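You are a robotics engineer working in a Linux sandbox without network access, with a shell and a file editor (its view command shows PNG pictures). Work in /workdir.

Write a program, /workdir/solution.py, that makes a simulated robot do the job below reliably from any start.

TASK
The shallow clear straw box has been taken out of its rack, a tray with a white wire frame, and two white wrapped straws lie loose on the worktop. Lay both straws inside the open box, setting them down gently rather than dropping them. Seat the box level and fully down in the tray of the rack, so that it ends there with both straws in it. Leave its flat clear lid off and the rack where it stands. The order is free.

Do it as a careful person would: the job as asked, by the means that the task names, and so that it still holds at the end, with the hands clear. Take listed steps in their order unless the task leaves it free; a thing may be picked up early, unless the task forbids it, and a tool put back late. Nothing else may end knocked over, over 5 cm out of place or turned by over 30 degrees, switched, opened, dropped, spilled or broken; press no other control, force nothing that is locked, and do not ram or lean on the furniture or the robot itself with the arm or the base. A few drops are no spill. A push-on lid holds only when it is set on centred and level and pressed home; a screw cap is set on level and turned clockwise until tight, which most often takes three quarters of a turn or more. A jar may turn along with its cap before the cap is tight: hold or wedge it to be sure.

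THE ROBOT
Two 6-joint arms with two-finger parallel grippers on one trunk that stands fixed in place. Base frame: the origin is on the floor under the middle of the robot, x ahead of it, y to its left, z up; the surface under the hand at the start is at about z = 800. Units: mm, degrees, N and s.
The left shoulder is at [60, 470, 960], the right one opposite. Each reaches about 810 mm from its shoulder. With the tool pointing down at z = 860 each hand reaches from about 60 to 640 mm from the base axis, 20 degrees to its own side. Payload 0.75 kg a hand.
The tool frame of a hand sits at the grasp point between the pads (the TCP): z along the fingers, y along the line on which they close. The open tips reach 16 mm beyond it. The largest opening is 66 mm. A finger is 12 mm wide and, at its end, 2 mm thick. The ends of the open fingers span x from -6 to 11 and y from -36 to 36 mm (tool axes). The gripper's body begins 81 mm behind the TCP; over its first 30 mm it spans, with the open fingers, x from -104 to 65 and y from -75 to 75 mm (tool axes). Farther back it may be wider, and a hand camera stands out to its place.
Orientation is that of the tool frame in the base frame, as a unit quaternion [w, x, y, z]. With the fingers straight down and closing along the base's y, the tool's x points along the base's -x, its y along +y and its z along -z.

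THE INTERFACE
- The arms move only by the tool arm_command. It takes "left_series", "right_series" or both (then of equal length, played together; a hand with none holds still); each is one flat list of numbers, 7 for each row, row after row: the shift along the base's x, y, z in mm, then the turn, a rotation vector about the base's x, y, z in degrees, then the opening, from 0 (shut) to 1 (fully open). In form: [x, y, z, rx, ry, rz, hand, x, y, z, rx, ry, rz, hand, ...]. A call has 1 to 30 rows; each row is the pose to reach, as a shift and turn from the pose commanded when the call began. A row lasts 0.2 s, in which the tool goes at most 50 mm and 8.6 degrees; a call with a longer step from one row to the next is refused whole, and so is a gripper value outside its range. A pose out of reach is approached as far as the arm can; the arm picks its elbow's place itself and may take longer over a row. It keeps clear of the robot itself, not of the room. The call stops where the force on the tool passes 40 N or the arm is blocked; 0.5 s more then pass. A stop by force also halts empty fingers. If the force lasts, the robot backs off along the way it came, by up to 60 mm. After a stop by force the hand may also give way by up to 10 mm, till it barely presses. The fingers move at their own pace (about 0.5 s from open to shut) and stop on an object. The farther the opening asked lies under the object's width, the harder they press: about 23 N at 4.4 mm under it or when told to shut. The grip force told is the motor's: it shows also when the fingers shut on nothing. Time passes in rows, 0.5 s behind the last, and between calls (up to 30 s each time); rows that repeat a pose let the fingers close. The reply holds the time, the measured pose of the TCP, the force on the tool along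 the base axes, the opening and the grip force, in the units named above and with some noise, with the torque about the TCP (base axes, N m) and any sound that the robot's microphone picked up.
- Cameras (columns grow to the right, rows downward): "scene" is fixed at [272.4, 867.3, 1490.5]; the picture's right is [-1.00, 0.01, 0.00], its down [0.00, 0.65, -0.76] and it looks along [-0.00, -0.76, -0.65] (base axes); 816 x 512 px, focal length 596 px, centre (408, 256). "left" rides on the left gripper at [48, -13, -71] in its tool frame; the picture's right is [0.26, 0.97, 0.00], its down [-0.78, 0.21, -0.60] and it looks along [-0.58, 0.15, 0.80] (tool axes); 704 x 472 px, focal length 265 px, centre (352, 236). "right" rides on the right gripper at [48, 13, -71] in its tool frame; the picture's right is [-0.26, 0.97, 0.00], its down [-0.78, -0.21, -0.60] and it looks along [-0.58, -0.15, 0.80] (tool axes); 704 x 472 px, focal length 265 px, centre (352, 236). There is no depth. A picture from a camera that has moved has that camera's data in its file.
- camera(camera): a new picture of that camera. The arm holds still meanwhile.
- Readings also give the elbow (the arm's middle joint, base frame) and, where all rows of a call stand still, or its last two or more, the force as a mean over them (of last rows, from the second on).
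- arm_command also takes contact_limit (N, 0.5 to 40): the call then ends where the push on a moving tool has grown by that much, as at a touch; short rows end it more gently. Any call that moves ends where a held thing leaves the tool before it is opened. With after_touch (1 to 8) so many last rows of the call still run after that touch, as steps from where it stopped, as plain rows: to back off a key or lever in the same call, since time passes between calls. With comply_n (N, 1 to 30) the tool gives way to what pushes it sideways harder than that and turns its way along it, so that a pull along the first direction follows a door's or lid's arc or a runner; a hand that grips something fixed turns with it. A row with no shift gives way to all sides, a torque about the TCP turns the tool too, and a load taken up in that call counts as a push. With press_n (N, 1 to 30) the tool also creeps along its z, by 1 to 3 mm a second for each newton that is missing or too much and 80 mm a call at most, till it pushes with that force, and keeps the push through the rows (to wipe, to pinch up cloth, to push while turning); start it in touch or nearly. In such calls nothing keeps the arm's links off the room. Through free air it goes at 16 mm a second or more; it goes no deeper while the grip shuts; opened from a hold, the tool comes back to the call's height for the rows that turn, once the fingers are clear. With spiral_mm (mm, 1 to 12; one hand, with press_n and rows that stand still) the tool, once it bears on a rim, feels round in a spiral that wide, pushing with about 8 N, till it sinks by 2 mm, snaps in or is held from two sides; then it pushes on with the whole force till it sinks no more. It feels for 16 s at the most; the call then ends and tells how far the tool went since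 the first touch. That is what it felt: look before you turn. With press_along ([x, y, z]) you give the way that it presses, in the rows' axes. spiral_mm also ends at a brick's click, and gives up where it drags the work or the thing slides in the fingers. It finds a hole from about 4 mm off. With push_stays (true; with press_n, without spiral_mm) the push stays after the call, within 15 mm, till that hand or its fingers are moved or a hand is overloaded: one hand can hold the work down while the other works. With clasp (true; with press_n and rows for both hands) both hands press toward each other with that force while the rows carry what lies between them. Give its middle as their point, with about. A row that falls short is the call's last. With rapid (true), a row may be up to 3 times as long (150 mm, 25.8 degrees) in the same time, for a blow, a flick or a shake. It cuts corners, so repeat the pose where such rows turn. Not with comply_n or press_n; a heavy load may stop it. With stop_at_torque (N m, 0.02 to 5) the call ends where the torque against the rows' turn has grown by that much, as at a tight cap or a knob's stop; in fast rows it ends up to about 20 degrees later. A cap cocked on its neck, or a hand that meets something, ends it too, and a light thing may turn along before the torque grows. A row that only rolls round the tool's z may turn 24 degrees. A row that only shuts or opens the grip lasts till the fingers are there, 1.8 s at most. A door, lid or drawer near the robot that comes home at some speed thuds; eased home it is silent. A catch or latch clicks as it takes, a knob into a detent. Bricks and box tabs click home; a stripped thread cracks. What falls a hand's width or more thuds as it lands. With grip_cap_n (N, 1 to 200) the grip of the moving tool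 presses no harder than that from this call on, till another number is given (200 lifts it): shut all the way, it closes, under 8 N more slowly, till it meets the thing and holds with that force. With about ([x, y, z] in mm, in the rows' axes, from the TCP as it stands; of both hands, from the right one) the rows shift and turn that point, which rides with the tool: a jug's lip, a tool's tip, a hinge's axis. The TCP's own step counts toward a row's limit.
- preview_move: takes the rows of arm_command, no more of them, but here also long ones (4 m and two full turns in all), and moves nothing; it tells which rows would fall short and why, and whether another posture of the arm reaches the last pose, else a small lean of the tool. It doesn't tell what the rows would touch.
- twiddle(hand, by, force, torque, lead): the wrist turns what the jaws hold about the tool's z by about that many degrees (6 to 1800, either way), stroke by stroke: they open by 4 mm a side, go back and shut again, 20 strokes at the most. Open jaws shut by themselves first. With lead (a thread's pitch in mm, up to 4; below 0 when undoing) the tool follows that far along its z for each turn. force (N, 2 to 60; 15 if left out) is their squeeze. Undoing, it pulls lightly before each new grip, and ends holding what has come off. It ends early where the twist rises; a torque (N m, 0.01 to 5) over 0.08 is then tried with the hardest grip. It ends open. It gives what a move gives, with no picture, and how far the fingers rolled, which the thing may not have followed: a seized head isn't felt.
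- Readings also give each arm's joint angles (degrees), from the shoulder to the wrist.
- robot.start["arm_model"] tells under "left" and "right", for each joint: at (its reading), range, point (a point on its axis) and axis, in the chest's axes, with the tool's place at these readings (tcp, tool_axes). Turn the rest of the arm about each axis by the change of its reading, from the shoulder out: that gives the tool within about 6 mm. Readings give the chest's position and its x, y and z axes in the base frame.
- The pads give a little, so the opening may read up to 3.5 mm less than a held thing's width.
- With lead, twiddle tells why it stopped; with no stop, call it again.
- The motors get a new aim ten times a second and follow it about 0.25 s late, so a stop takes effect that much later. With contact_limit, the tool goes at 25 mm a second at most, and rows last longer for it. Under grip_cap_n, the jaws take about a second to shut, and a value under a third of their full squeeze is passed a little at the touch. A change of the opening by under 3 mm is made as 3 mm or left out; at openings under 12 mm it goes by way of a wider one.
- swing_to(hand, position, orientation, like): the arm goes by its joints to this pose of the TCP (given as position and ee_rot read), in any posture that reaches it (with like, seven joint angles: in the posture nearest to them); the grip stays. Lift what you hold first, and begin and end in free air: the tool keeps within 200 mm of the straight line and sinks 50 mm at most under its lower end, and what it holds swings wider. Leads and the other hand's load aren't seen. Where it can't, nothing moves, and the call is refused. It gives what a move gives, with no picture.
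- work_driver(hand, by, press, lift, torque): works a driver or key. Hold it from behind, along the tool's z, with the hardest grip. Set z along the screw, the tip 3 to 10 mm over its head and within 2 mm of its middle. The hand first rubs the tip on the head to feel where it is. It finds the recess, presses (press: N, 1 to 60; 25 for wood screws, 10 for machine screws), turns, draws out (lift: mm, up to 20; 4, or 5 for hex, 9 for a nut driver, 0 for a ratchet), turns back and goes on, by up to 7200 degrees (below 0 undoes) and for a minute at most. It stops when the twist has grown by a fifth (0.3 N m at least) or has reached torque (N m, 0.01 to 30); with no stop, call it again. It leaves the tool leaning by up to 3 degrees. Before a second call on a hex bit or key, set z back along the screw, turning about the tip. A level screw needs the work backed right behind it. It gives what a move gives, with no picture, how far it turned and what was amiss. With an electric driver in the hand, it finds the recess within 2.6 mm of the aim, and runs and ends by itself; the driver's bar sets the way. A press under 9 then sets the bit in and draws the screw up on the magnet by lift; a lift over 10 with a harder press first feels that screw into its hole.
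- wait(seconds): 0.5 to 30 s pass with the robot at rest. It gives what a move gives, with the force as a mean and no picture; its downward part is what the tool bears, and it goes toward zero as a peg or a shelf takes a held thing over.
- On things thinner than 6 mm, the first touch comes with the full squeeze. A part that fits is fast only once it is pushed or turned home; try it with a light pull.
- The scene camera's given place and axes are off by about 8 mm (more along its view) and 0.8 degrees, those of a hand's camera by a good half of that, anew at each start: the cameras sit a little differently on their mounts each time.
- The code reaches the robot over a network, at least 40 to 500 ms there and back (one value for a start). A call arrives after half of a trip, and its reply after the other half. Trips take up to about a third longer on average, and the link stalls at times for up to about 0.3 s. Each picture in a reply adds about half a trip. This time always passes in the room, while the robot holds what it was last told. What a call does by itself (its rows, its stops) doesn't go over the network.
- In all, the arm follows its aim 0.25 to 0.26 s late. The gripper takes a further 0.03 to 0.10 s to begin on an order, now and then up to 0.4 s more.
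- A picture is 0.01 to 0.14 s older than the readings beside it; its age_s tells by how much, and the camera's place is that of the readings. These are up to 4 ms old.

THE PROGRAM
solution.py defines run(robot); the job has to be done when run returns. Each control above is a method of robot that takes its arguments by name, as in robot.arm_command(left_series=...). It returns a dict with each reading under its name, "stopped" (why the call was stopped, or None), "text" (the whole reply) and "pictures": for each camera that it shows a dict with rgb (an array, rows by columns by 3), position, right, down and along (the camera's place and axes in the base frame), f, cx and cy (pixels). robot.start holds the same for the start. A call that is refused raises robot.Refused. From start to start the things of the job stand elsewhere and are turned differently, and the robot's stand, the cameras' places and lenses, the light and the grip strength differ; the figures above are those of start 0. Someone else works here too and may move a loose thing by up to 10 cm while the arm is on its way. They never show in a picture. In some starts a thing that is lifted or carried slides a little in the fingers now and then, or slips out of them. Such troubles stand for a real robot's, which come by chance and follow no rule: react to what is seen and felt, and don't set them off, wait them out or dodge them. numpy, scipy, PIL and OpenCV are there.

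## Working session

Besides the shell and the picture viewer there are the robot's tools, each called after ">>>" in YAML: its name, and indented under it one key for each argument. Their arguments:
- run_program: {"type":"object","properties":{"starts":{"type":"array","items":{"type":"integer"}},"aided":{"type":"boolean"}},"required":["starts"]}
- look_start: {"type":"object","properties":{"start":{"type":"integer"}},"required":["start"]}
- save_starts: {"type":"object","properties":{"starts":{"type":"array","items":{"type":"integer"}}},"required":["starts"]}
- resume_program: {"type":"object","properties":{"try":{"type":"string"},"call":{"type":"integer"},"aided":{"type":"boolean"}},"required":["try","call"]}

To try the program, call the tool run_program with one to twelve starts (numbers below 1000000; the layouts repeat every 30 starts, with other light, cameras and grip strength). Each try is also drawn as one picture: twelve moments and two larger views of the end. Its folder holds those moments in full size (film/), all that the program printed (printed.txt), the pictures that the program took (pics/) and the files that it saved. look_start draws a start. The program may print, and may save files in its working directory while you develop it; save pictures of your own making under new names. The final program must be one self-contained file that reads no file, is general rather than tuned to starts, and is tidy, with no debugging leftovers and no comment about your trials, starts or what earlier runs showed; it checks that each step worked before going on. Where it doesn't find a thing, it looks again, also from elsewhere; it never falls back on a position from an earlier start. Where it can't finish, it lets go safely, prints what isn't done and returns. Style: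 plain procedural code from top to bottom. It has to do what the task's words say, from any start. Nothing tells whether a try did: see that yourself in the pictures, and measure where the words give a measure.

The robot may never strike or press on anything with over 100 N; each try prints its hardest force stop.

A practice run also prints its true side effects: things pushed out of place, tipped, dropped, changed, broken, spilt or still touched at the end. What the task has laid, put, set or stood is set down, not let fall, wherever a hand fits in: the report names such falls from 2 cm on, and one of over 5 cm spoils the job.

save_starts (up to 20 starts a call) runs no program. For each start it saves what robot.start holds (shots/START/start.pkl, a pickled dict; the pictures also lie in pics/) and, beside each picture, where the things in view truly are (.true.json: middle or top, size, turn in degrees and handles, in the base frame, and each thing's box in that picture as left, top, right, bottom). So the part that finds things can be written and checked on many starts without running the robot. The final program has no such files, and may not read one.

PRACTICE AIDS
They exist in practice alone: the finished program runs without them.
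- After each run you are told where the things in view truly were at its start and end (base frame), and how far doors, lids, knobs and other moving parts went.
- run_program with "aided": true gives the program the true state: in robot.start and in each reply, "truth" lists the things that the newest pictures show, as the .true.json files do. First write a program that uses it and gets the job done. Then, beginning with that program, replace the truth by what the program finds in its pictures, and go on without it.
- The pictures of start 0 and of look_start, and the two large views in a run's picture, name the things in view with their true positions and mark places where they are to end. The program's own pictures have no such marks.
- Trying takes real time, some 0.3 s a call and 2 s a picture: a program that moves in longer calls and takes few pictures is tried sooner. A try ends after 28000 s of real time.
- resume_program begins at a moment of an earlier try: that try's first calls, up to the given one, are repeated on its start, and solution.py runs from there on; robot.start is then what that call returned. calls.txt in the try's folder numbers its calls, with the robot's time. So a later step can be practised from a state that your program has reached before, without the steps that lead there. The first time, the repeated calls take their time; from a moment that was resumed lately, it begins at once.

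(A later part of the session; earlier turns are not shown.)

```bash
cd /workdir && cat src/b_vision.py
```

```text
# ---------------------------------------------------------------- edge models

def line(a, b, pieces, ridge=False, bulge=0.0, other=0.5, slop=0.4, chance=0.8, foot=(0, 0, 0)):
    """A straight edge as rows of: start, end, the step down to the foot that forms the outline on the
    camera's side, whether it is a thin bright ridge or a step, how far the outline bulges beyond the line,
    the weight of the unusual contrast, the slop in mm and the chance that a piece shows."""
    p = np.linspace(a, b, pieces + 1)
    return [np.r_[p[i], p[i + 1], foot, ridge, bulge, other, slop, chance] for i in range(pieces)]


def ring(hx, hy, radius, z, pieces, foot=(0, 0), **look):
    """A level rectangle with round corners; pieces counts long sides, short sides and corners."""
    rows = []
    for k in range(4):
        R = frame([0, 0, 0, 90 * k, 0, 0])[:3, :3]
        u, v = (hy, hx) if k % 2 else (hx, hy)
        rows += line(R @ [u, radius - v, z], R @ [u, v - radius, z], pieces[k % 2], foot=R @ [foot[0], 0, foot[1]], **look)
        rows += line(R @ [u - 0.09 * radius, v - 0.515 * radius, z], R @ [u - 0.515 * radius, v - 0.09 * radius, z],
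                     pieces[2], foot=R @ [0.7 * foot[0], 0.7 * foot[0], foot[1]], **look)
    return rows


def rod(a, b, pieces, radius):
    look = dict(bulge=radius, other=0.7, slop=0.3, chance=0.65)
    return line(a, b, pieces, **look) + line(b, a, pieces, **look)


def edge_models():
    box = ring(58.6, 87.7, 11.2, 39.1, (6, 4, 1), ridge=True, other=0.4, slop=0.35, chance=0.7)
    box += ring(60, 89, 12.2, 39.5, (4, 3, 0), foot=(-0.4, -35.7), other=0.6, slop=1.0, chance=0.5)
    rack = ring(77, 100, 23.2, 18.7, (6, 4, 1), foot=(-5.4, -15.7), bulge=1.2, other=0.6)
    rack += rod((-69, -15, 30), (-69, -15, 190), 3, 3) + rod((-69, 85, 30), (-69, 85, 190), 3, 3)
    rack += rod((-69, -48, 200.6), (-69, 118, 200.6), 4, 3.7)
    for y, radius in ((-64.3, 3.7), (-15, 3.2), (36, 3.2), (85, 3.2), (137, 3.7)):
        rack += rod((-50, y, 200), (-13, y, 202.7), 1, radius)
    straw, fingers = [], []
    for side in (1, -1):
        look = dict(bulge=2.1, other=0.4, chance=0.9)
        straw += line((3.5 * side, -73.7 * side, 4.2), (3.5 * side, 73.7 * side, 4.2), 4, slop=0.6, **look)
        straw += line((4 * side, 76.7 * side, 4.2), (-4 * side, 76.7 * side, 4.2), 1, **look)
        for x, y in ((3.5, 57.5), (-3.5, 69.5)):        # a dark band lies near one of the ends
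            straw += line((x * side, y * side, 6), (-x * side, y * side, 6), 1, other=0.1, slop=0.6, chance=0.4)
        for a, b, pieces in (((-14.5, 47.46, 14), (-8.27, 35.97, -15), 5), ((-6.5, 33, -15.65), (0.9, 33, -15.65), 2),
                             ((1.9, 33.2, -15), (19.17, 37.75, 35), 6)):
            ends = np.array([a, b]) * [1, side, 1]
            fingers += line(*ends[::side], pieces, other=0.15, slop=0.08)
    return {"box": np.array(box), "rack": np.array(rack), "straw": np.array(straw),
            "left": np.array(fingers), "right": np.array(fingers)}


EDGES = edge_models()
CONVINCING = {"rack": 90, "box": 60, "straw": 22}       # log odds that a fit needs when nothing else speaks for it
RIDGE, BULGE, OTHER, SLOP, CHANCE = range(9, 14)


def outline(T, edges, use_foot=None):
    """The ends of a model's edges in a camera's frame, and which of them lie at the foot."""
    top = edges[:, :6].reshape(-1, 2, 3)
    top, foot = carry(T, top), carry(T, top + edges[:, None, 6:9])
    if use_foot is None:
        use_foot = np.sum(np.cross(top[:, 0], top[:, 1]) * foot[:, 0], 1) > 1e-3
    ends = np.where(use_foot[:, None, None], foot, top)
    outward = np.cross(ends[:, 0], ends[:, 1])
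    return ends + (outward * (edges[:, BULGE] / norm(outward, axis=1))[:, None])[:, None], use_foot


# ---------------------------------------------------------------- fitting a model to a picture

def pixels(view, points):
    return view.centre + view.f * points[..., :2] / np.maximum(points[..., 2:], 3)


def make_view(s, camera, picture):
    """A grey picture in which the robot is blanked out; taken marks the edges that are accounted for."""
    grey = picture["rgb"].astype(np.float32) @ np.float32([0.33, 0.42, 0.25])
    view = SimpleNamespace(camera=camera, f=picture["f"], centre=np.array([picture["cx"], picture["cy"]]) - 0.5,
                           whole=grey, taken=np.zeros_like(grey))
    view.grain = 5 * np.percentile(np.abs(np.diff(cv2.GaussianBlur(grey, (0, 0), 0.9), axis=0)), 35)
    to_camera = inv(camera_frame(s, camera, s.x))
    hidden = np.zeros(grey.shape, np.uint8)
    for hand in HANDS:
        opening = s.reply[f"{hand}_opening"]
        frames = links(hand, joints(hand, place(s, hand)))
        if hand == camera:
            finger = ([(-8.3, 3, -TIP), (2, 0, -TIP), (-8.3, 0, -TIP), (26, 6, 55), (-20, 24, 40), (26, 60, 55)],
                      [(-24, 6, 35), (-25, 40, 35), (20, 6, 55), (-20, 6, 58), (-25, 52, 58), (-15, 8, 18), (-15, 20, 18)])
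            bodies = [(2, (np.array(part) + [0, opening / 2, 0]) * [1, side, 1]) for part in finger for side in (1, -1)]
        else:
            bodies = [(link, corners(np.subtract(low, radius), np.add(high, radius)))
                      for link, low, high, radius in arm_shapes(opening)]
        for link, points in bodies:
            points = carry(to_camera @ frames[link], points)
            if points[:, 2].max() > 3:
                cv2.fillConvexPoly(hidden, cv2.convexHull(pixels(view, points).astype(np.int32)), 1)
    view.grey = np.where(cv2.dilate(hidden, np.ones((5, 5), np.uint8)), np.float32("nan"), grey)
    return view


def edge_peaks(view, grey, ends, normal, edges, scale, reach):
    """For each piece of edge: the offsets of likely edges across it, how much each stands out among its
    neighbours, and whether the piece itself is in plain view."""
    step, most, window = 0.5, 10, max(reach, 20)
    offsets = np.arange(-window - 10, window + 10.1, step)
    along = np.linspace(ends[:, 0], ends[:, 1], 25, axis=1)[:, 1::2]
    grid = (along[:, :, None] + normal[:, None, None] * offsets[:, None]).astype(np.float32).reshape(-1, len(offsets), 2)
    profiles, taken = (cv2.remap(image, grid, None, cv2.INTER_LINEAR, borderValue=np.nan).reshape(len(ends), 12, -1).mean(1)
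                       for image in (grey, view.taken))
    rises = ndimage.gaussian_filter1d(profiles, 0.9 / step, order=1, axis=1, truncate=3) * 2.3 / step
    noise = view.grain / np.sqrt(np.clip(norm(ends[:, 1] - ends[:, 0], axis=1) / 3, 1, 12)) + 0.25
    found, gain, seen = np.zeros((len(ends), most)), np.zeros((len(ends), most)), np.zeros(len(ends), bool)
    for i, (rise, edge) in enumerate(zip(rises, edges)):
        if edge[RIDGE]:
            half = np.clip(scale[i], 1.1, 6)
            up, down = np.interp(offsets - half, offsets, rise), -np.interp(offsets + half, offsets, rise)
            strength = np.maximum(up + down, -edge[OTHER] * (up + down)) / 2 - 0.15 * np.abs(up - down)
        else:
            strength = np.maximum(rise, -edge[OTHER] * rise)
        plain = np.isfinite(strength) & (np.abs(offsets) <= window) & (taken[i] < 0.7)
        seen[i] = plain[np.abs(offsets) <= 1].all()
        r = np.where(plain, strength / noise[i], np.inf)
        k = 1 + np.flatnonzero((r[1:-1] > r[:-2]) & (r[1:-1] >= r[2:]) & plain[1:-1] & (r[1:-1] > 1))
        rivals = np.sum(np.minimum(r[k] / r[k, None], 1)**3, 1) - 1
        rarity = 1 / (0.2 / r[k]**2 + 0.004 + rivals / max(plain.sum() * step, 20))
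        best = np.argsort(-rarity * (np.abs(offsets[k]) <= reach))[:most]
        k = k[best]
        found[i, :len(k)] = offsets[k] + step / 2 * (r[k - 1] - r[k + 1]) / (r[k - 1] - 2 * r[k] + r[k + 1])
        gain[i, :len(k)] = rarity[best] * edge[CHANCE] / (1 - edge[CHANCE])
    return found, gain, seen


def pair_up(J, found, gain, mean, cov, sigma, beam):
    """Beam search for the likeliest choice of one peak, or none, for each piece of edge."""
    mean, cov, score, picks = mean[None], cov[None], np.zeros(1), np.full((1, len(J)), -1)
    for i in np.argsort(-np.log1p(gain.max(1)) * np.random.default_rng(beam).uniform(0.3, 1, len(J))):
        lever = cov @ J[i]
        variance = lever @ J[i] + sigma[i]**2
        miss = found[i] - (mean @ J[i])[:, None]
        like = gain[i] * np.exp(-0.5 * miss**2 / variance[:, None]) / np.sqrt(2 * np.pi * variance)[:, None]
        like = np.c_[like, np.ones(len(like))]
        settled = (variance < 2 * sigma[i]**2 + 0.5)[:, None]
        like = np.where(settled, (like == like.max(1, keepdims=True)) * like.sum(1, keepdims=True), like)
        total = (score[:, None] + np.log(like + 1e-300)).ravel()
        kept = np.argsort(-total)[:beam]
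        kept = kept[total[kept] > total[kept[0]] - 25]
        parent, peak = np.divmod(kept, like.shape[1])
        peak[peak == found.shape[1]] = -1
        pull = lever[parent] * ((peak >= 0) / variance[parent])[:, None]
        mean, cov = mean[parent] + pull * miss[parent, peak, None], cov[parent] - pull[:, :, None] * lever[parent, None]
        score, picks = total[kept], picks[parent]
        picks[:, i] = peak
    return mean[0], picks[0]


def fit(s, view, name, x, P, near=False):
    """Fit a thing's edges, or the open fingers', to a view; near says that the guess is right to a few pixels.
    Gives the log odds of the fit, the share of the model in plain view and, if the fit is clear,
    the camera that saw it and the state that follows from it."""
    def sight(states):
        return inv(camera_frame(s, view.camera, states)) @ place(s, name, states)

    edges, unit = EDGES[kind(name)], np.eye(6)
    grey = 60 * np.log(view.whole + 30) if name in HANDS else view.grey
    root, back = np.linalg.cholesky(P), inv(sight(x))
    basis = root @ np.linalg.svd(slopes(lambda y: pose_of(back @ sight(y)), x) @ root, full_matrices=False)[2].T
    z, info = np.zeros(6), 0 * unit
    for turn in range(4):
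        sights = sight(x + np.vstack([z, z + 1e-3 * unit]) @ basis.T)
        ends, use_foot = outline(sights[0], edges)
        uv = pixels(view, ends)
        length = norm(uv[:, 1] - uv[:, 0], axis=1)
        use = (ends[..., 2].min(1) > 15) & (length > 2.5) & np.all(np.abs(uv.mean(1) - view.centre) < view.centre + 10, 1)
        if use.sum() < 4:
            return SimpleNamespace(score=0.0, share=0.0, by=set(), x=x, P=P)
        uv, middle = uv[use], uv[use].mean(1)
        normal = (uv[:, 1] - uv[:, 0])[:, ::-1] * [1, -1] / length[use, None]
        J = np.stack([np.sum((pixels(view, outline(T, edges, use_foot)[0][use]).mean(1) - middle) * normal, 1) / 1e-3
                      for T in sights[1:]], 1)
        cov = inv(unit + (near * J.T @ J / (1.5 * len(J)) if turn == 0 else info / (400 if turn == 1 else 40)))
        spread = np.sqrt(np.sum(J @ cov * J, 1))
        scale = np.hypot(view.f, np.sum((middle - view.centre) * normal, 1)) / ends[use, :, 2].mean(1)
        found, gain, seen = edge_peaks(view, grey, uv, normal, edges[use], scale, int(np.clip(3 * spread.max(), 6, 60)))
        sigma = np.sqrt(0.25**2 + (edges[use, SLOP] * scale * (1 + use_foot[use]))**2 + (0.09 * spread)**2)
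        step, picks = pair_up(J, found, gain, -cov @ z, cov, sigma, 600 if turn == 0 else 100)
        offset = found[np.arange(len(J)), picks]
        for _ in range(4):
            weight = (picks >= 0) / (sigma**2 + (offset - J @ step)**2 / 4)
            info = J.T @ (J * weight[:, None])
            step = np.linalg.solve(unit + info, J.T @ (weight * offset) - z)
        z = z + step
    like = np.sum(gain * np.exp(-0.5 * ((found - (J @ step)[:, None]) / sigma[:, None])**2), 1) / (2.5 * sigma)
    score = np.sum(seen * np.log((1 - edges[use, CHANCE]) * (1 + like))) - z @ z / 2 - np.linalg.slogdet(unit + info)[1] / 2
    if score < 8:
        return SimpleNamespace(score=score, share=seen.sum() / len(edges), by=set(), x=x, P=P)
    return SimpleNamespace(score=score, share=seen.sum() / len(edges), by={view.camera}, x=x + basis @ z,
                           P=P - basis @ (unit - inv(unit + info / 2)) @ basis.T)


# ---------------------------------------------------------------- seeking a thing

def sweep(s, view, name, area):
    """The most promising poses of a thing that lies on the worktop, within an area."""
    hx, hy, height = OUTLINE[kind(name)]
    cell = 1.87
    nx, ny = round(hx / cell), round(hy / cell)
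    middle = area.mean(0)
    to_camera = inv(camera_frame(s, view.camera, s.x))
    lens = np.array([[view.f, 0, view.centre[0]], [0, view.f, view.centre[1]], [0, 0, 1]])
    blur = np.clip(0.4 * cell * view.f / norm(to_camera @ [*middle, TABLE, 1]), 0.5, 2)
    images = cv2.merge([cv2.GaussianBlur(view.grey, (0, 0), blur), cv2.dilate(view.taken, np.ones((3, 3)))])
    found = []
    for yaw in np.arange(0, 180, 2.5):
        T = frame([*middle, TABLE + height, yaw, 0, 0])
        size = ((np.abs(T[:2, :2].T) @ (area[1] - middle) + [hx, hy]) / cell).astype(int) + 6
        cells = np.array([[cell, 0, -cell * size[0]], [0, cell, -cell * size[1]], [0, 0, 0], [0, 0, 1]])
        flat, taken = cv2.split(cv2.warpPerspective(images, lens @ (to_camera @ T @ cells)[:3], tuple(2 * size + 1),
                                                    flags=cv2.INTER_LINEAR | cv2.WARP_INVERSE_MAP, borderValue=(np.nan, 0)))
        total = 0
        for axis, half, length in ((1, nx, ny), (0, ny, nx)):
            along = lambda n: (1, n) if axis else (n, 1)
            rise = np.gradient(flat, axis=axis)
            plain = cv2.blur((np.isfinite(rise) & (taken < 0.5)).astype(np.float32), along(5)) > 0.3
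            rise = np.abs(cv2.blur(np.nan_to_num(rise), along(min(9, 2 * length - 1))))
            rise /= rise + 2 * cv2.blur(rise, (15, 15)) + 0.2 * view.grain + 0.2
            rise = cv2.dilate(np.where(plain, rise, np.float32(0.2)), np.ones(along(3)))
            side = np.log(cv2.blur(rise, along(2 * int(0.85 * length) + 1)) + 0.05) * np.sqrt(length)
            total = total + np.roll(side, half, axis) + np.roll(side, -half, axis)
        v, u = np.nonzero(total == cv2.dilate(total, np.ones((7, 7))))
        spots = (T @ cells @ [u, v, np.ones(len(u))])[:2].T
        within = np.all((spots > area[0]) & (spots < area[1]), 1)
        found.append(np.c_[total[v, u], spots, np.full(len(u), yaw)][within])
    found, best = np.vstack(found), []
    while len(found) and len(best) < 6:
        _, x, y, yaw = found[found[:, 0].argmax()]
        best.append([x, y, TABLE, yaw, 0, 0])
        found = found[(np.hypot(found[:, 1] - x, found[:, 2] - y) > 15) | (np.abs(wrap(found[:, 3] - yaw, 180)) > 10)]
    return np.array(best).reshape(-1, 6)


def support(s, name, spot):
    """The height of what a thing lies on at a spot: the worktop, the tray's floor or the box's."""
    height = TABLE
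    for under, floor in (("rack", TRAY_FLOOR), ("box", BOX_FLOOR)):
        if under in s.known and THINGS.index(under) < THINGS.index(name):
            if np.all(np.abs(inv(place(s, under)) @ [*spot[:2], TABLE, 1])[:2] < OUTLINE[under][:2]):
                height += floor
    return height


def fit_all(s, views, name, first):
    """Carry a fit on through further views, adding up the scores."""
    for view in views:
        more = fit(s, view, name, first.x, first.P)
        first = SimpleNamespace(score=first.score + more.score, share=max(first.share, more.share), by=first.by | more.by,
                                x=more.x, P=more.P)
    return first


def seek(s, views, name):
    """Fits of a thing at its most promising poses: around its last place if that is known, else anywhere.
    A thing that has been handled may also lean on a rim."""
    area = WORKTOP
    if name in s.known:
        area = np.clip(place(s, name)[:2, 3] + [[-130], [130]], *WORKTOP)
    to_holder = inv(place(s, s.held[name])) if name in s.held else np.eye(4)
    lies = [(0, [30, 30, 0.5, 20, 0.4, 0.4])]
    if name in s.handled:
        lies.append((10, [30, 30, 8, 20, 5, 5]) if name == "box" else (20, [30, 30, 15, 20, 1, 10]))
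    fits = []
    for view in views:
        tried = []
        for guess in sweep(s, view, name, area):
            for turn in (0, 180) if name == "rack" else (0,):
                for rise, sigma in lies:
                    pose = frame([*guess[:2], support(s, name, guess) + rise, guess[3] + turn, 0, 0])
                    tried.append(fit(s, view, name, *reset(s.x, s.P, name, pose_of(to_holder @ pose), sigma), near=True))
        others = [other for other in views if other is not view]
        fits += [fit_all(s, others, name, f) for f in sorted(tried, key=lambda f: -f.score)[:3] if f.by]
    return fits


def mark_taken(s, view, names):
    """Mark the edges of these things in a view, and the whole of a straw, as accounted for."""
    view.taken[:] = 0
    for name in names:
        ends = outline(inv(camera_frame(s, view.camera, s.x)) @ place(s, name), EDGES[kind(name)])[0]
        ends = np.round(pixels(view, ends[ends[..., 2].min(1) > 15])).astype(np.int32)
        cv2.polylines(view.taken, list(ends), False, 1, 3)
        if name in STRAWS and len(ends):
            cv2.fillConvexPoly(view.taken, cv2.convexHull(ends.reshape(-1, 2)), 1)


def realign(s, view):
    """Begin the belief about an arm anew if that explains its camera's picture much better. Tells whether it does."""
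    def explain(names, x, P):
        total = 0
        for name in names:
            f = fit(s, view, name, x, P)
            total, x, P = total + max(f.score, 0), f.x, f.P
        return total, x, P

    hand = view.camera
    names = [name for name in THINGS if name in s.known and hand not in (s.held.get(name), s.held.get(s.held.get(name)))]
    mark_taken(s, view, s.known - set(names))
    x, P = reset(s.x, s.P, hand, 0, np.zeros_like(s.x[AT[hand]]))
    P[AT[hand], AT[hand]] = s.first_P[AT[hand], AT[hand]]
    anew = [explain(names[k:] + names[:k], x, P) for k in range(len(names))]
    total, x, P = max(anew, key=lambda tried: tried[0], default=(0, x, P))
    better = total > 1.3 * explain(names, s.x, s.P)[0] + 25
    if better:
        s.x, s.P = x, P
    return better


def update(s, views, hunt):
    """Fit each thing to the views. The things in hunt are also sought afresh, as are those that are in view
    but don't fit. Gives the cameras that saw each thing."""
    seen = {}
    for name in THINGS:
        in_hand = s.held.get(name) in HANDS
        for view in views:
            mark_taken(s, view, () if in_hand and name in STRAWS else s.known - {name})
        fits, enough = [], CONVINCING[kind(name)]
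        if name in s.known:
            doubt(s, name, [0.3, 0.3, 0, 0.15, 0, 0])
            fits.append(fit_all(s, views, name, SimpleNamespace(score=0.0, share=0.0, by=set(), x=s.x, P=s.P)))
        amiss = fits and fits[0].share > 0.6 and fits[0].score < enough
        if (name in hunt or amiss) and not in_hand:
            fits += [f for f in seek(s, views, name) if f.score > max([enough] + [8 + old.score for old in fits])]
        best = max(fits, key=lambda f: f.score, default=None)
        if best and best.score > enough / 2:
            s.x, s.P, seen[name] = best.x, best.P, best.by
            s.known.add(name)
    return seen


def look(s, cameras, hunt=()):
    """Take pictures and bring the belief up to date. Gives the cameras that saw each thing."""
    views = []
    for camera in cameras:
        picture = s.robot.camera(camera=camera)["pictures"][camera]
        if camera in HANDS:
            s.q[camera] = joints(camera, given_frame(picture) @ inv(s.mount[camera]))
            if s.reply[f"{camera}_opening"] > OPEN - 1:
                fingers = fit(s, make_view(s, camera, picture), camera, s.x, s.P)
                if fingers.score > 25:
                    s.x, s.P = fingers.x, fingers.P
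        views.append(make_view(s, camera, picture))
    seen = update(s, views, hunt)
    if any([realign(s, view) for view in views if view.camera in HANDS]):
        seen = update(s, views, hunt)
    return seen
```

```bash
cd /workdir && cat src/c_plan.py src/d_move.py
```

```text
# ---------------------------------------------------------------- room to move

def beads(a, b, spacing):
    return np.linspace(a, b, int(norm(np.subtract(b, a)) / spacing) + 2)


def rim_beads(hx, hy, z):
    ends = np.array([(hx, hy - 12, z), (hx - 12, hy, z), (12 - hx, hy, z), (-hx, hy - 12, z)])
    ends = np.vstack([ends, ends * [-1, -1, 1]])
    return np.vstack([beads(a, b, 12)[:-1] for a, b in zip(ends, np.roll(ends, -1, 0))])


def obstacles(s, hand, load):
    """What a hand has to miss, as rows of: a ball's middle, its radius and the gap that counts as ample."""
    other = HANDS[1 - HANDS.index(hand)]
    frames = links(other, joints(other, place(s, other)))
    groups = [(carry(frames[link], np.unique(corners(low, high), axis=0) if link == 2 else beads(low, high, 50)), radius + 5, 35)
              for link, low, high, radius in arm_shapes(OPEN)]
    balls = {"rack": [(np.vstack([beads(a, b, 14) for a, b in WIRES]), 5, 22), (rim_beads(77, 100, 17), 2, 4)],
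             "box": [(rim_beads(58.6, 87.7, 38), 2, 8)], "straw": [(beads((0, -75, 3), (0, 75, 3), 12), -20, 30)]}
    for name in sorted(s.known - {load}):
        if s.held.get(name, "nothing") not in (hand, load):
            groups += [(carry(place(s, name), points), radius, ample) for points, radius, ample in balls[kind(name)]]
    return np.vstack([np.c_[points, [(radius, ample)] * len(points)] for points, radius, ample in groups]).astype(np.float32)


def room(s, hand, way, opening, load=None, grip=None):
    """How freely a hand stands at each pose, from 1 (ample room) through 0 (touching, or at a joint's limit)
    to less. A load is no obstacle to it; given the load's frame in the hand, grip, it needs room as well."""
    T = frame(way)
    q = joints_for(s, hand, way)
    wrist = T[:, :3, 3] + HAND * T[:, :3, 2] - SHOULDER[hand] - s.x[AT[f"{hand} base"]]
    free = np.min([np.ones(len(q)), (600 - norm(wrist, axis=1)) / 20, (norm(wrist[:, :2], axis=1) - 90) / 40,
                   (78 - q[:, 1]) / 5, (155 - q[:, 2]) / 10, (110 - np.abs(q[:, 3])) / 20, (q[:, 4] - 15) / 15,
                   (122 - q[:, 4]) / 6, (170 - np.abs(q[:, 5])) / 10], 0)
    k = np.flatnonzero(free > -1)
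    frames = list(links(hand, joints(hand, T[k])))
    shapes = arm_shapes(opening)
    if grip is not None:
        frames.append((T @ grip)[k])
        shapes.append((3, (-50, -79, 10), (50, 79, 30), 10) if load == "box" else (3, (-3, -76, 3), (3, 76, 3), 3))
    balls = obstacles(s, hand, load)
    local = [np.moveaxis(carry(inv(F).astype(np.float32), balls[:, :3]), -1, 0).copy() for F in frames]
    for link, low, high, radius in shapes:
        out = [np.abs(p - np.float32((a + b) / 2)) - np.float32((b - a) / 2) for p, a, b in zip(local[link], low, high)]
        gap = np.sqrt(sum(np.maximum(d, 0)**2 for d in out)) + np.minimum(np.maximum(np.maximum(*out[:2]), out[2]), 0)
        free[k] = np.minimum(free[k], np.min((gap - (radius + balls[:, 3])) / balls[:, 4], 1))
        if link >= 2:
            x, y, z = np.moveaxis(carry(frames[link], corners(low, high)), -1, 0)
            clear = [np.maximum(x - 170, z - 826),                  # the robot's own platform
                     np.maximum(610 - x, z - 1060),                 # the sink and what stands beside it
                     np.max([490 - x, y + 340, z - 920], 0)]
            if link == 2 and radius:
                clear.append(z - TABLE + 5)
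            if "rack" not in s.known:
                clear.append(z - 1000)
            free[k] = np.minimum(free[k], (np.min(clear, (0, 2)) - radius) / 18)
    return free


def unwound(hand, pose):
    """Poses with the yaw counted as the wrist has to turn."""
    q, pose = joints(hand, frame(pose)), np.array(pose, float)
    pose[..., 3] += 360 * np.round((q[..., 0] - q[..., 5] - pose[..., 3]) / 360)
    return pose


def hand_pose(s, hand):
    return unwound(hand, pose_of(place(s, hand)))


def distance(a, b):
    return norm((np.asarray(a) - b) * [1, 1, 1, 1.5, 2, 2], axis=-1)


def route(s, hand, start, goal, opening, load=None, grip=None):
    """A way through three via points that keeps clear, the least room along it and its cost.
    A load stays level, low and over the worktop."""
    start, goal = unwound(hand, [start, goal])
    best = np.linspace(start, goal, 5)
    if load:
        best[2:4, 2] = best[:, 2].max()
    steps = np.linspace(0, 1, 13)[1:, None]
    spread = np.array([70, 70, 15, 25, 0, 0] if load else [70, 70, 70, 25, 8, 0])
    for scale, count in ((0, 1), (1.4, 200), (1, 120), (0.7, 80), (0.5, 60), (0.3, 60), (0.2, 60), (0.1, 60)):
        ways = np.repeat(best[None], count, 0)
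        nudge = s.random.normal(size=(count - 1, 3, 6)) * 0.7 + s.random.normal(size=(count - 1, 1, 6))
        ways[1:, 1:4] += scale * spread * nudge * s.random.random((count - 1, 1, 1))
        ways[:, :, 2] = np.maximum(ways[:, :, 2], min(start[2], goal[2]))
        points = (ways[:, :-1, None] + steps * np.diff(ways, axis=1)[:, :, None]).reshape(-1, 6)
        free = room(s, hand, points, opening, load, grip).reshape(count, -1)
        toll = 1 + 30 * (1 - free)**2 + 100 * (free < 0.2)
        if load:
            middle = (frame(points) @ grip)[:, :3, 3].reshape(count, -1, 3)
            toll += (middle[..., 2] - TABLE) / 25 + np.maximum(260 - middle[..., 0], 0) / 10
        costs = np.sum(toll * np.repeat(distance(ways[:, 1:], ways[:, :-1]), len(steps), 1), 1) / len(steps)
        k = costs.argmin()
        best, least = ways[k], free[k].min()
        if scale == 0 and (least > 0.95 and not load or distance(start, goal) < 40):
            break
    return best[1:], least, costs[k]


def viewpoint(s, hand, target, range_, near):
    """A free pose, not far from near, in which the hand's camera has an open view of a point."""
    count = 1500
    way = poses(0, 0, 0, s.random.uniform(-180, 180, count), s.random.uniform(-45, 10, count), 0)
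    way[::3, 3:] = near[3:]
    ranges = range_ * s.random.uniform(1, 1.7, count)
    eye = s.mount[hand][:3, 3]
    aims = eye + ranges[:, None] * poses(0, 0, 0, 0.33, s.random.uniform(-0.25, 0.25, count), -0.93)[:, 3:]
    way[:, :3] = target - (frame(way)[:, :3, :3] @ aims[..., None])[..., 0]
    way = unwound(hand, way)
    rays = carry(frame(way), eye[None])[:, 0] - target
    rays /= norm(rays, axis=1)[:, None]
    arm = obstacles(s, hand, None)
    arm = arm[(arm[:, 4] > 30) & (arm[:, 2] > target[2] + 70), :3] - target
    miss = np.sqrt(np.maximum(np.sum(arm**2, 1) - np.maximum(rays @ arm.T, 0)**2, 0)).min(1)
    cost = (10 * (1 - room(s, hand, way, OPEN)) + np.maximum(80 - miss, 0) / 25 + 2 * ranges / range_
            + 3 * (1 - rays[:, 2]) + distance(way, near) / 250)
    return way[cost.argmin()]


# ---------------------------------------------------------------- where to take hold and where to set down

# The openings for taking and for letting go, the lift that clears the rim of the thing's container,
# the height of the hand's last look over its grip, and the range of a close look.
HANDLING = {"straw": SimpleNamespace(gape=30, release=19, lift=44, hover=45, range=210),
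            "box": SimpleNamespace(gape=28, release=16, lift=26, hover=38, range=270)}


def holds(name):
    """The ways to take hold of a thing: its frames in the hand, and how awkward each is."""
    tilts = (0, -15, 15, -30, 30)
    if name == "box":
        pads = [[58.7, y, 29, yaw, tilt, 0, abs(y) / 40] for y in (0, -25, 25, -50, 50) for yaw in (90, -90) for tilt in tilts]
        pads += [[x, 87.7, 29, yaw, tilt, 0, 0.6 + abs(x) / 40] for x in (0, -25, 25) for yaw in (0, 180) for tilt in tilts]
        pads = np.vstack([pads, np.array(pads) * [-1, -1, 1, 1, 1, 1, 1] + [0, 0, 0, 180, 0, 0, 0]])
        to_hand = frame([3, 0, 6, 0, 0, 0])
    else:
        pads = np.array([[0, y, abs(tilt) / 12, yaw, tilt, 0, abs(y) / 25] for y in (0, -15, 15, -30, 30)
                         for yaw in (90, -90) for tilt in tilts])
        to_hand = frame([3, 0, TIP, 0, 0, 0])
    return inv(frame(pads[:, :6]) @ to_hand), pads[:, 6] + np.abs(pads[:, 4]) / 50


def goals(s, name):
    """The frames at which a thing may be set down, and how awkward each is."""
    if name == "box":
        return place(s, "rack") @ frame([[3, 0, TRAY_FLOOR, turn, 0, 0] for turn in (0, 180)]), np.zeros(2)
    spots = np.array([[x, 0, BOX_FLOOR, skew + turn, 0, 0] for x in (0, -8, 8, -14, 14) for skew in (-20, 20) for turn in (0, 180)])
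    frames, costs = place(s, "box") @ frame(spots), (14 - np.abs(spots[:, 0])) / 10
    spine = beads((0, -76, 0), (0, 76, 0), 4)
    for other in set(STRAWS) - {name}:
        gaps = norm(carry(frames, spine)[:, :, None] - carry(place(s, other), spine), axis=-1).min((1, 2))
        costs += np.maximum(24 - gaps, 0) / 4
    return frames, costs


def strain(s, hand, name, frames, grips):
    """The cost of having a thing at each of these frames (rows) in each of these grips (columns), there and
    lifted, and the hand's poses for that."""
    how = HANDLING[kind(name)]
    way = unwound(hand, pose_of(frames[:, None] @ inv(grips)))
    free = np.min([room(s, hand, way.reshape(-1, 6) + [0, 0, rise, 0, 0, 0], how.release, name)
                   for rise in (0, how.lift)], 0).reshape(way.shape[:2])
    return np.where(free > 0.2, 6 * (1 - free), np.inf), way


def plans(s, name, hands, frames, costs):
    """The ways to bring a thing to one of these frames, best first: cost, hand, grip and the frame's index."""
    grips, awkward = holds(name)
    found = []
    for hand in hands:
        cost, way = strain(s, hand, name, np.concatenate([place(s, name)[None], frames]), grips)
        total = cost[0] + cost[1:] + awkward + costs[:, None] + distance(way[1:], way[0]) / 300
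        total += distance(way[0], hand_pose(s, hand)) / 600
        found += [(total[k, g], hand, grips[g], k) for k, g in zip(*np.nonzero(np.isfinite(total)))]
    return sorted(found, key=lambda plan: plan[0])


def lifted(s, hand, name, T, grip):
    """The hand's pose when it holds a thing at carrying height over the frame T."""
    lift = HANDLING[kind(name)].lift if support(s, name, T[:2, 3]) > TABLE else 20
    return unwound(hand, pose_of(T @ inv(grip))) + [0, 0, lift, 0, 0, 0]


def choose(s, name, hands, frames, costs):
    """The best plan whose way is clear as well, or None."""
    checked = []
    for cost, hand, grip, k in plans(s, name, hands, frames, costs)[:6]:
        if checked and min(plan[0] for plan in checked) < cost + 1:
            break
        ends = [lifted(s, hand, name, T, grip) for T in (place(s, name), frames[k])]
        _, least, toll = route(s, hand, *ends, 0, name, grip)
        if least > 0.15:
            checked.append((cost + toll / 1000, hand, grip, k))
    return min(checked, key=lambda plan: plan[0], default=None)


def stopovers(s):
    """Free spots on the worktop from which the box goes easily into the rack, and the cost of that."""
    spots = s.random.uniform([290, -250, TABLE, -90, 0, 0], [460, 300, TABLE, 90, 0, 0], (150, 6))
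    rim = carry(inv(place(s, "rack")) @ frame(spots), rim_beads(60, 89, 0))
    frames = frame(spots[np.max(np.abs(rim[..., :2]) - [77, 100], 2).min(1) > 25])
    grips, awkward = holds("box")
    costs = np.full(len(frames), np.inf)
    for hand in HANDS:
        seating = strain(s, hand, "box", goals(s, "box")[0], grips)[0].min(0) + awkward
        good = np.argsort(seating)[:20]
        costs = np.minimum(costs, np.min(strain(s, hand, "box", frames, grips[good])[0] + seating[good], 1))
    good = np.argsort(costs)[:30]
    return frames[good], costs[good]


# ---------------------------------------------------------------- moving

def friction(q):
    """How far each joint's command has to lead before the joint follows."""
    reach = UPPER_ARM * np.sin(np.radians(q[1])) + FOREARM * np.sin(np.radians(q[1] + q[2]))
    return 0.7 * np.array([0.16, 0.1 + 0.0025 * reach, 0.5, 0.15, 0.3, 0.2])


def send(s, hand, commands, openings):
    """Play joint commands as rows of arm_command, and take in the readings. The last opening holds from then on."""
    chain = [s.command[hand]]
    for q in commands:
        step = inv(links(hand, chain[-1])[2]) @ links(hand, q)[2]
        parts = max(norm(step[:3, 3]) / 45, np.degrees(Rotation.from_matrix(step[:3, :3]).magnitude()) / 7.8)
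        chain += list(np.linspace(chain[-1], q, int(parts) + 2)[1:])
    openings = np.r_[openings, [openings[-1]] * len(chain)]
    s.opening[hand] = openings[-1]
    for first in range(1, len(chain), 30):
        T = links(hand, np.array(chain[first - 1:first + 30]))[2]
        turns = Rotation.from_matrix(T[1:, :3, :3] @ T[0, :3, :3].T).as_rotvec(degrees=True)
        rows = np.c_[T[1:, :3, 3] - T[0, :3, 3], turns, openings[first - 1:][:len(turns)] / OPEN]
        s.reply = s.robot.arm_command(**{f"{hand}_series": rows.ravel().tolist()})
        s.command[hand] = chain[first - 1 + len(rows)]
        for arm in HANDS:
            q, part = joints(arm, read_frame(s.reply, arm)), AT[f"{arm} wobble"]
            kept = np.exp(-norm((q - s.q[arm]) / [40, 40, 40, 80, 80, 160]))
            s.q[arm] = q
            s.x[part] *= kept
            s.P[part] *= kept
            s.P[:, part] *= kept
            doubt(s, f"{arm} wobble", WOBBLE * np.sqrt(1 - kept**2))
        if s.reply["stopped"]:
            s.command[hand] = s.q[hand] + s.sag[hand]
            raise Setback(f"the {hand} arm was stopped: {s.reply['stopped']}")


def move(s, hand, way, pace=22.0, touching=False):
    """Move a hand through poses, pace mm in a row. Each joint's command leads by its friction and is eased
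    back at the end. After a move through free air, what is left over counts as the joint's sag."""
    way = unwound(hand, np.vstack([hand_pose(s, hand), way]))
    legs = np.diff(way, axis=0)
    marks = np.cumsum(np.r_[0, np.maximum(norm(legs[:, :3], axis=1), 3.5 * norm(legs[:, 3:], axis=1)) + 1e-6])
    count = int(marks[-1] / pace) + 3
    steps = np.cumsum(np.min([np.ones(count), np.arange(1, count + 1) / 2, np.arange(count, 0, -1) / 3], 0))
    aims = joints_for(s, hand, np.stack([np.interp(steps / steps[-1] * marks[-1], marks, column) for column in way.T], 1))
    lead, commands = np.zeros(6), []
    for before, q in zip([s.q[hand], *aims], aims):
        lead = np.clip(lead + (q - before) / 0.2, -1, 1)
        commands.append(q + s.sag[hand] + lead * friction(q))
    send(s, hand, commands + [commands[-1]] * 2 + [aims[-1] + s.sag[hand]], [s.opening[hand]])
    if not touching:
        s.sag[hand] = s.command[hand] - s.q[hand]


def settle(s, hand, pose, tolerance=2.0):
    """Move to a pose close by, and correct until the hand is there."""
    for _ in range(3):
        if distance(unwound(hand, pose), hand_pose(s, hand)) > tolerance:
            move(s, hand, [pose], pace=10)


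def touch_down(s, hand, pose):
    """Lower a hand slowly to a pose at which it may meet something, and take the push off again."""
    move(s, hand, [pose], pace=4, touching=True)
    gap = hand_pose(s, hand)[2] - pose[2]
    if gap > 1.5:
        move(s, hand, [pose - [0, 0, min(gap, 4), 0, 0, 0]], pace=4, touching=True)
        send(s, hand, [s.q[hand] + s.sag[hand]], [s.opening[hand]])


def fingers(s, hand, opening):
    send(s, hand, [s.command[hand]] * (6 if opening == 0 else 2), [opening])


def pinch(s, hand):
    """Close the fingers on a straw, which a full grip would crush. The jaws move by whole millimetres, and squeeze
    on if they stay over half a millimetre wider than asked: so they are sent just under the straw's width,
    and then asked for nearly that width."""
    width = 2 * OUTLINE["straw"][0] - 0.1
    for _ in range(4):
        fingers(s, hand, width + 7)
        stop = width - 1.2 + (s.reply[f"{hand}_opening"] - width + 1.21) % 1
        send(s, hand, [s.command[hand]] * 2, [stop + 0.3, np.clip(width - 0.2, stop + 0.3, stop + 0.75)])
        if s.reply[f"{hand}_grasp_force"] > 1.6:
            return
        width = min(width, s.reply[f"{hand}_opening"])


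def travel(s, hand, goal, load=None):
    """Move a hand to a pose along a clear way."""
    start = hand_pose(s, hand)
    grip = frame(s.x[AT[load]]) if load else None
    opening = s.reply[f"{hand}_opening"]
    at_ends = room(s, hand, np.array([start, goal]), opening, load, grip)
    for wanted in (0.5, 0.35, 0.2, 0.1):
        way, least, _ = route(s, hand, start, goal, opening, load, grip)
        if least > min(wanted, at_ends[0] - 0.05, max(at_ends[1] - 0.05, 0.1)):
            return move(s, hand, way, pace=22 if least > 0.7 else 12)
    raise Setback(f"there is no clear way for the {hand} hand")


def park(s, hand):
    """Take a hand out of the way, to where its camera overlooks the worktop."""
    side = 1 if hand == "left" else -1
    pose = np.array([230, 400 * side, 1090, -55 * side, -15, 0])
    if distance(pose, hand_pose(s, hand)) > 30:
        travel(s, hand, pose)
    if s.opening[hand] < OPEN:
        fingers(s, hand, OPEN)


def rise(s, hand, height):
    """Lift a hand straight up, or as near to that as there is room for."""
    start = hand_pose(s, hand)
    ends = start + [[x, y, z, 0, 0, 0] for z in (height, 0.7 * height) for x in (0, -8, 8) for y in (0, -8, 8)]
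    free = room(s, hand, ends, s.reply[f"{hand}_opening"])
    move(s, hand, [ends[np.argmax(np.minimum(free, 0.5))]], pace=10)
```

```bash
cd /workdir && cat src/e_job.py; ls dev src runs | head -120; cat dev/build.sh; cat dev/hooks.py 2>/dev/null
```

```text
# ---------------------------------------------------------------- the job

def inside(s, straw):
    """Whether a straw lies in the box, all of it under the rim."""
    T = frame(within(s, straw, "box"))
    return bool(np.all(np.abs(T[:2, 3]) < [55, 45]) and T[2, 3] + 76 * abs(T[2, 1]) < 28)


def seated(s):
    """Whether the box stands level on the tray's floor."""
    feet = carry(frame(within(s, "box", "rack")), corners((-55, -84, 0), (55, 84, 0)))
    return bool(np.all(np.abs(feet - [0, 0, TRAY_FLOOR]) < [72, 94, 6]))


def still_to_do(s):
    """The things that aren't known to be where they belong."""
    straws = [straw for straw in STRAWS if not ({straw, "box"} <= s.known and inside(s, straw))]
    return straws + ["box"] * (not ({"box", "rack"} <= s.known and seated(s)))


def sort_straws(s):
    """Straws that lie in the box go where the box goes."""
    for straw in STRAWS:
        if {straw, "box"} <= s.known and s.held.get(straw) not in HANDS:
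            hold(s, straw, "box" if inside(s, straw) else None)


def inspect(s, name, hand, near=None):
    """Look closely at where a thing is believed to be. Tells whether it was seen."""
    target = place(s, name)[:3, 3] + [0, 0, 20]
    travel(s, hand, viewpoint(s, hand, target, HANDLING[kind(name)].range, hand_pose(s, hand) if near is None else near))
    if s.opening[hand] < OPEN:
        fingers(s, hand, OPEN)
    seen = look(s, [hand, "scene"], hunt=[name])
    sort_straws(s)
    return name in seen


def survey(s):
    """Park the hands and find all things; for those that don't show, look again from along the worktop."""
    for hand in HANDS:
        park(s, hand)
    missing = set(THINGS).difference(look(s, ["scene", *HANDS], hunt=THINGS), s.held)
    for hand, x, y in (("left", 400, 50), ("left", 400, 250), ("right", 380, -180), ("left", 330, 380), ("left", 480, 180)):
        if missing:
            s.known -= missing - {"rack"}
            travel(s, hand, viewpoint(s, hand, np.array([x, y, TABLE]), 300, hand_pose(s, hand)))
            missing = missing.difference(look(s, ["scene", hand], hunt=missing))
            park(s, hand)
    sort_straws(s)
    if missing:
        raise Setback("not found: " + ", ".join(sorted(missing)))


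def gripped(s, hand, name):
    if name == "box":
        return 0.3 < s.reply[f"{hand}_opening"] < 8
    return s.reply[f"{hand}_grasp_force"] > 0.8


def check_grip(s, hand, name):
    if not gripped(s, hand, name):
        raise Setback(f"the {name} is not between the fingers")


def pick_up(s, name, hand, grip):
    """Take a thing in this grip, after a close look at it, and lift it."""
    how = HANDLING[kind(name)]
    up = np.array([0, 0, how.hover, 0, 0, 0])

    def grasp():
        return unwound(hand, pose_of(place(s, name) @ inv(grip)))

    planned = grasp()
    seen = inspect(s, name, hand, planned + up)
    for _ in range(3):
        if not seen or distance(grasp(), planned) > 25:
            raise Setback(f"the {name} is no longer where it was")
        travel(s, hand, grasp() + up)
        seen = look(s, [hand, "scene"], hunt=[name]).get(name, ())
        if hand in seen and distance(grasp() + up, hand_pose(s, hand)) < 14:
            break
    else:
        raise Setback(f"the {hand} hand does not get over the {name}")
    fingers(s, hand, how.gape)
    settle(s, hand, grasp() + 0.6 * up)
    s.handled.add(name)
    if name == "box":
        settle(s, hand, grasp())
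        fingers(s, hand, 0)
    else:
        settle(s, hand, grasp() + 0.18 * up)
        touch_down(s, hand, grasp())
        pinch(s, hand)
    check_grip(s, hand, name)
    s.origin = place(s, name)
    hold(s, name, hand)
    doubt(s, name, [1, 6, 1, 4, 1, 1.5])                # closing has centred the thing between the pads and turned it in line
    observe(s, lambda x: pose_of(frame(x[..., AT[name]]) @ inv(grip))[..., [1, 3]], [0.7, 0.7])
    move(s, hand, [lifted(s, hand, name, place(s, name), frame(s.x[AT[name]]))], pace=8)
    check_grip(s, hand, name)


def loosen(s, name, much):
    """Allow for a held thing's sliding and turning between the pads."""
    grip = frame(s.x[AT[name]])
    slides = np.diag([5, 0.5, 3, 0.7, 4, 2 if name == "box" else 0.1]) * much
    change = wrap(pose_of(frame(1e-3 * slides) @ grip) - s.x[AT[name]]) / 1e-3
    s.P[AT[name], AT[name]] += change.T @ change


def line_up(s, name, hand, spot, base):
    """Bring the held thing over a spot in the frame of base, and correct by sight until it is there."""
    helper = HANDS[1 - HANDS.index(hand)]
    cameras = [hand, "scene"]

    def above():
        return lifted(s, hand, name, place(s, base) @ spot, frame(s.x[AT[name]]))

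    for attempt in range(5):
        if attempt == 0 or distance(above(), hand_pose(s, hand)) > 20:
            travel(s, hand, above(), name)
        settle(s, hand, above(), 3)
        if name == "box" and attempt == 0:
            target = place(s, name)[:3, 3] + [0, 0, 20]
            travel(s, helper, viewpoint(s, helper, target, HANDLING[name].range, hand_pose(s, helper)))
            cameras.insert(1, helper)
        check_grip(s, hand, name)
        loosen(s, name, 1 if attempt == 0 else 0.3)
        look(s, cameras, hunt=[base] if attempt == 0 else [])
        if distance(above(), hand_pose(s, hand)) < 7:
            break
    settle(s, hand, above())


def set_down(s, name, hand, T):
    """Lower the held thing until it rests at the frame T, and let go."""
    pose = unwound(hand, pose_of(T @ inv(frame(s.x[AT[name]]))))
    if room(s, hand, pose[None], HANDLING[kind(name)].release, name)[0] < 0:
        raise Setback(f"there is no room to set the {name} down")
    settle(s, hand, pose + [0, 0, 10, 0, 0, 0], 2.5)
    touch_down(s, hand, pose - [0, 0, 1, 0, 0, 0])
    check_grip(s, hand, name)
    let_go(s, hand)


def let_go(s, hand):
    """Open the fingers a little and lift them clear. What they held lies below them, or has to be sought."""
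    opening = max(s.reply[f"{hand}_opening"], s.opening[hand]) + 8
    for name in [name for name in THINGS if s.held.get(name) == hand]:
        hold(s, name, None)
        x, y, _, yaw, _, _ = s.x[AT[name]]
        rest = [x, y, support(s, name, (x, y)), yaw, 0, 0]
        s.x, s.P = reset(s.x, s.P, name, rest, [4, 4, 3, 3, 2 if name == "box" else 0.4, 2])
        opening = max(opening, HANDLING[kind(name)].release)
        if not gripped(s, hand, name):
            s.known.discard(name)
    fingers(s, hand, min(opening, OPEN))
    if hand_pose(s, hand)[2] < TABLE + 75:
        rise(s, hand, TABLE + 80 - hand_pose(s, hand)[2])


def transfer(s, name):
    """Take a straw into the box, or the box into the tray or, failing that, to a spot from which it gets there."""
    base = "rack" if name == "box" else "box"
    frames, costs = goals(s, name)
    plan = choose(s, name, HANDS, frames, costs)
    if name == "box" and (plan is None or plan[0] > 6 + 2 * s.stopovers):
        spots, onward = stopovers(s)
        detour = choose(s, name, HANDS, spots, onward + 3)
        if detour and (plan is None or detour[0] < plan[0]):
            plan, frames = detour, spots
            s.stopovers += 1
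    if plan is None:
        raise Setback(f"there is no way to take the {name} where it belongs")
    _, hand, grip, k = plan
    spot = inv(place(s, base)) @ frames[k]
    pick_up(s, name, hand, grip)
    line_up(s, name, hand, spot, base)
    set_down(s, name, hand, place(s, base) @ spot)
    inspect(s, name, hand)


def recover(s):
    """Put back whatever a hand still holds or, if that has failed, set it down where it is. Open the hands."""
    for hand in HANDS:
        for name in THINGS:
            if s.held.get(name) == hand and gripped(s, hand, name):
                origin, s.origin = s.origin, None
                if origin is not None:
                    travel(s, hand, lifted(s, hand, name, origin, frame(s.x[AT[name]])), name)
                height = place(s, name)[2, 3] - support(s, name, place(s, name)[:2, 3])
                touch_down(s, hand, hand_pose(s, hand) - [0, 0, height, 0, 0, 0])
        if s.opening[hand] < OPEN:
            let_go(s, hand)


def draw_back(s):
    """Take the hands up and toward their shoulders, away from whatever stands on the worktop."""
    for hand in HANDS:
        start = hand_pose(s, hand)
        inward = (SHOULDER[hand] - start[:3])[:2]
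        move(s, hand, [start + [*(50 * inward / norm(inward)), np.clip(1080 - start[2], 0, 45), 0, 0, 0]], pace=12)


def run(robot):
    s = first_belief(robot)
    draw_back(s)
    for rounds_left in range(14, -1, -1):
        try:
            recover(s)
            survey(s)
            if not still_to_do(s):
                break
            if rounds_left > 1:
                transfer(s, still_to_do(s)[0])
        except (Setback, robot.Refused) as setback:
            print("Setback:", setback)
    print("Not done: " + ", ".join(still_to_do(s)) if still_to_do(s) else "Both straws lie in the box, and the box is seated.")
dev:
D.pkl
build.sh
cal1.pkl
cal1.py
cal2.py
cal3.py
clean.py
e1.pkl
e2.pkl
err1.py
err2.py
err3.py
ex1.py
ex2.py
ex3.py
explore_lib.py
fg.py
fing0.py
fing1.py
fing2.py
gl.py
gr1.py
hand0.py
hooks.py
kin.py
lk.py
m1.py
o.txt
o1.txt
o2.txt
rp.py
sheet.py
sheet0.png
sheet1.png
sheet2.png
sheet3.png
st1.py
st2.py
sub.py
tp1.py
tp2.py
tp3.py
tv1.py
tv2.py
v.png
vis0.py
vis1.py

runs:
002_start1
004_start7
005_start7
006_start12
006_start28
006_start3
006_start6
007_start12
007_start3
007_start7
008_start15
009_start15
010_start15
011_start15
012_start15
013_start15
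014_start15
015_start15
016_start15
017_start15
018_start15
019_start15
020_start15
021_start15
022_start15
023_start15
024_start0
024_start19
024_start2
024_start22
024_start3
024_start7

src:
a_head.py
b_vision.py
c_plan.py
d_move.py
e_job.py
#!/bin/bash
cd /workdir
cat src/a_head.py src/b_vision.py src/c_plan.py src/d_move.py src/e_job.py > dev/clean.py
if [ "$1" = dev ]; then cat dev/clean.py dev/hooks.py > solution.py; else cp dev/clean.py solution.py; fi
python -m py_compile solution.py && wc -l solution.py


# ================================================================ development hooks
import pickle, time, copy
np.set_printoptions(suppress=True, linewidth=200, precision=1)
_LOG=[];_T={'truth':{}};_OUT=open('trace.txt','w')
def _p(*a):
    print(*a,file=_OUT,flush=True)
def _wrap(name,after):
    f=globals()[name]
    def g(*a,**k):
        t=time.process_time()
        try: r=f(*a,**k)
        except Exception as e:
            _p('   !',name,repr(e)[:200]);raise
        after(r,time.process_time()-t,*a,**k);return r
    globals()[name]=g
def _state(s):
    return {k:copy.deepcopy(v) for k,v in vars(s).items() if k not in('robot','reply')}|{'reply':{k:v for k,v in s.reply.items() if k not in('pictures',)}}
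def _true(name,truth,est):
    out=[]
    for t in truth or []:
        k={'wrapped straw':'straw','clear straw box':'box'}.get(t['name'],'rack' if t['name']=='cup rack' and 'top' in t else None)
        if k==kind(name):
            c=np.array(t.get('centre',t.get('top')),float);h={'straw':3,'box':20,'rack':4}[k]
            m=carry(frame(est),np.array([[0,0,h]]))[0]
            out.append(np.r_[m-c,wrap(est[3]-t['yaw'],360 if k=='rack' else 180),t.get('tilt',0)])
    return min(out,key=lambda e:norm(e[:4])) if out else None
class _Robot:
    def __init__(self,r): self.r=r;self.start=r.start;self.Refused=r.Refused;self.pics={};self.n=0
    def camera(self,camera):
        r=self.r.camera(camera=camera);self.n+=1;self.pics[camera]=r['pictures'][camera]
        if r.get('truth'): _T['truth']=_T.get('now',[])+r['truth'];_T['now']=_T['truth']
        return r
    def arm_command(self,**k):
        self.n+=1;return self.r.arm_command(**k)
_look=look;_fit_all=fit_all;_seek=seek
def fit_all(s,views,name,first):
    r=_fit_all(s,views,name,first)
    _T.setdefault('fits',{}).setdefault(name,[]).append('%s%d'%('t' if first.score==0 else '',r.score)+('/%.1f'%r.share if first.score==0 else ''))
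    return r
def look(s,cameras,hunt=()):
    before=_state(s);_T['now']=[];_T['fits']={};t=time.process_time()
    seen=_look(s,cameras,hunt)
    _p('#%d LOOK %d'%(s.robot.n,len(_LOG)),cameras,'hunt',list(hunt),'%.1fs'%(time.process_time()-t))
    for n in THINGS:
        if n in s.known:
            p=pose_of(place(s,n));e=_true(n,_T['truth'],p)
            _p('     %-6s'%n[:6],''.join(c[0] if c in seen.get(n,()) else '-' for c in ('scene','left','right')),p,s.held.get(n,''),' '.join(_T['fits'].get(n,[])),'' if e is None else 'ERR %s'%e)
        elif n in _T['fits']: _p('     %-6s'%n[:6],'unknown',' '.join(_T['fits'][n]))
    pics={c:{k:(cv2.imencode('.png',v[...,::-1])[1] if k=='rgb' else v) for k,v in s.robot.pics[c].items()} for c in cameras}
    _LOG.append(dict(before=before,after=_state(s),pics=pics,cameras=list(cameras),hunt=list(hunt),seen=seen,truth=_T['truth'],n=s.robot.n))
    return seen
def _moved(r,t,s,hand,way,pace=22,touching=False):
    g=unwound(hand,np.array(way)[-1]);_p('#%d move'%s.robot.n,hand[0],g,'err',hand_pose(s,hand)-g,'touch' if touching else '','F',s.reply[hand+'_ft_force'],'op',s.reply[hand+'_opening'],s.reply[hand+'_grasp_force'],'t',s.reply['clock'])
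_wrap('move',_moved)
_wrap('fingers',lambda r,t,s,hand,opening:_p('#%d fingers'%s.robot.n,hand[0],opening,'->',s.reply[hand+'_opening'],s.reply[hand+'_grasp_force'],hand_pose(s,hand)))
_wrap('choose',lambda r,t,s,name,*a:_p('CHOOSE',name,None if r is None else ('%.1f'%r[0],r[1],pose_of(inv(r[2])),pose_of(a[1][r[3]])),'%.1fs'%t))
_wrap('route',lambda r,t,s,hand,*a:_p('   route',hand[0],'least %.2f'%r[1],'%.1fs'%t) if r[1]<.8 else None)
_wrap('pinch',lambda r,t,s,hand:_p('#%d pinch'%s.robot.n,'%.2f'%s.opening[hand],'->',s.reply[hand+'_opening'],s.reply[hand+'_grasp_force'],hand_pose(s,hand)))
_wrap('realign',lambda r,t,s,view:_p('   REALIGN',view.camera,s.x[AT[view.camera]]) if r else None)
_SENT=[];_send=send
def send(s,hand,commands,openings):
    rec=dict(hand=hand,q0=s.q[hand].copy(),c0=s.command[hand].copy(),commands=np.array(commands),held=dict(s.held),t0=s.reply['clock'],z=hand_pose(s,hand)[2])
    try: _send(s,hand,commands,openings)
    finally:
        rec.update(q=s.q[hand].copy(),t=s.reply['clock'],stopped=s.reply.get('stopped'),z1=hand_pose(s,hand)[2]);_SENT.append(rec)
        if len(openings)>1: _p('   jaws',np.round(openings,2).tolist(),s.reply[hand+'_opening'],s.reply[hand+'_grasp_force'],'%.1fs'%(rec['t']-rec['t0']))
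_run=run
def run(robot):
    try: _run(_Robot(robot))
    finally: pickle.dump(_LOG,open('looks.pkl','wb'));pickle.dump(_SENT,open('sent.pkl','wb'))
```

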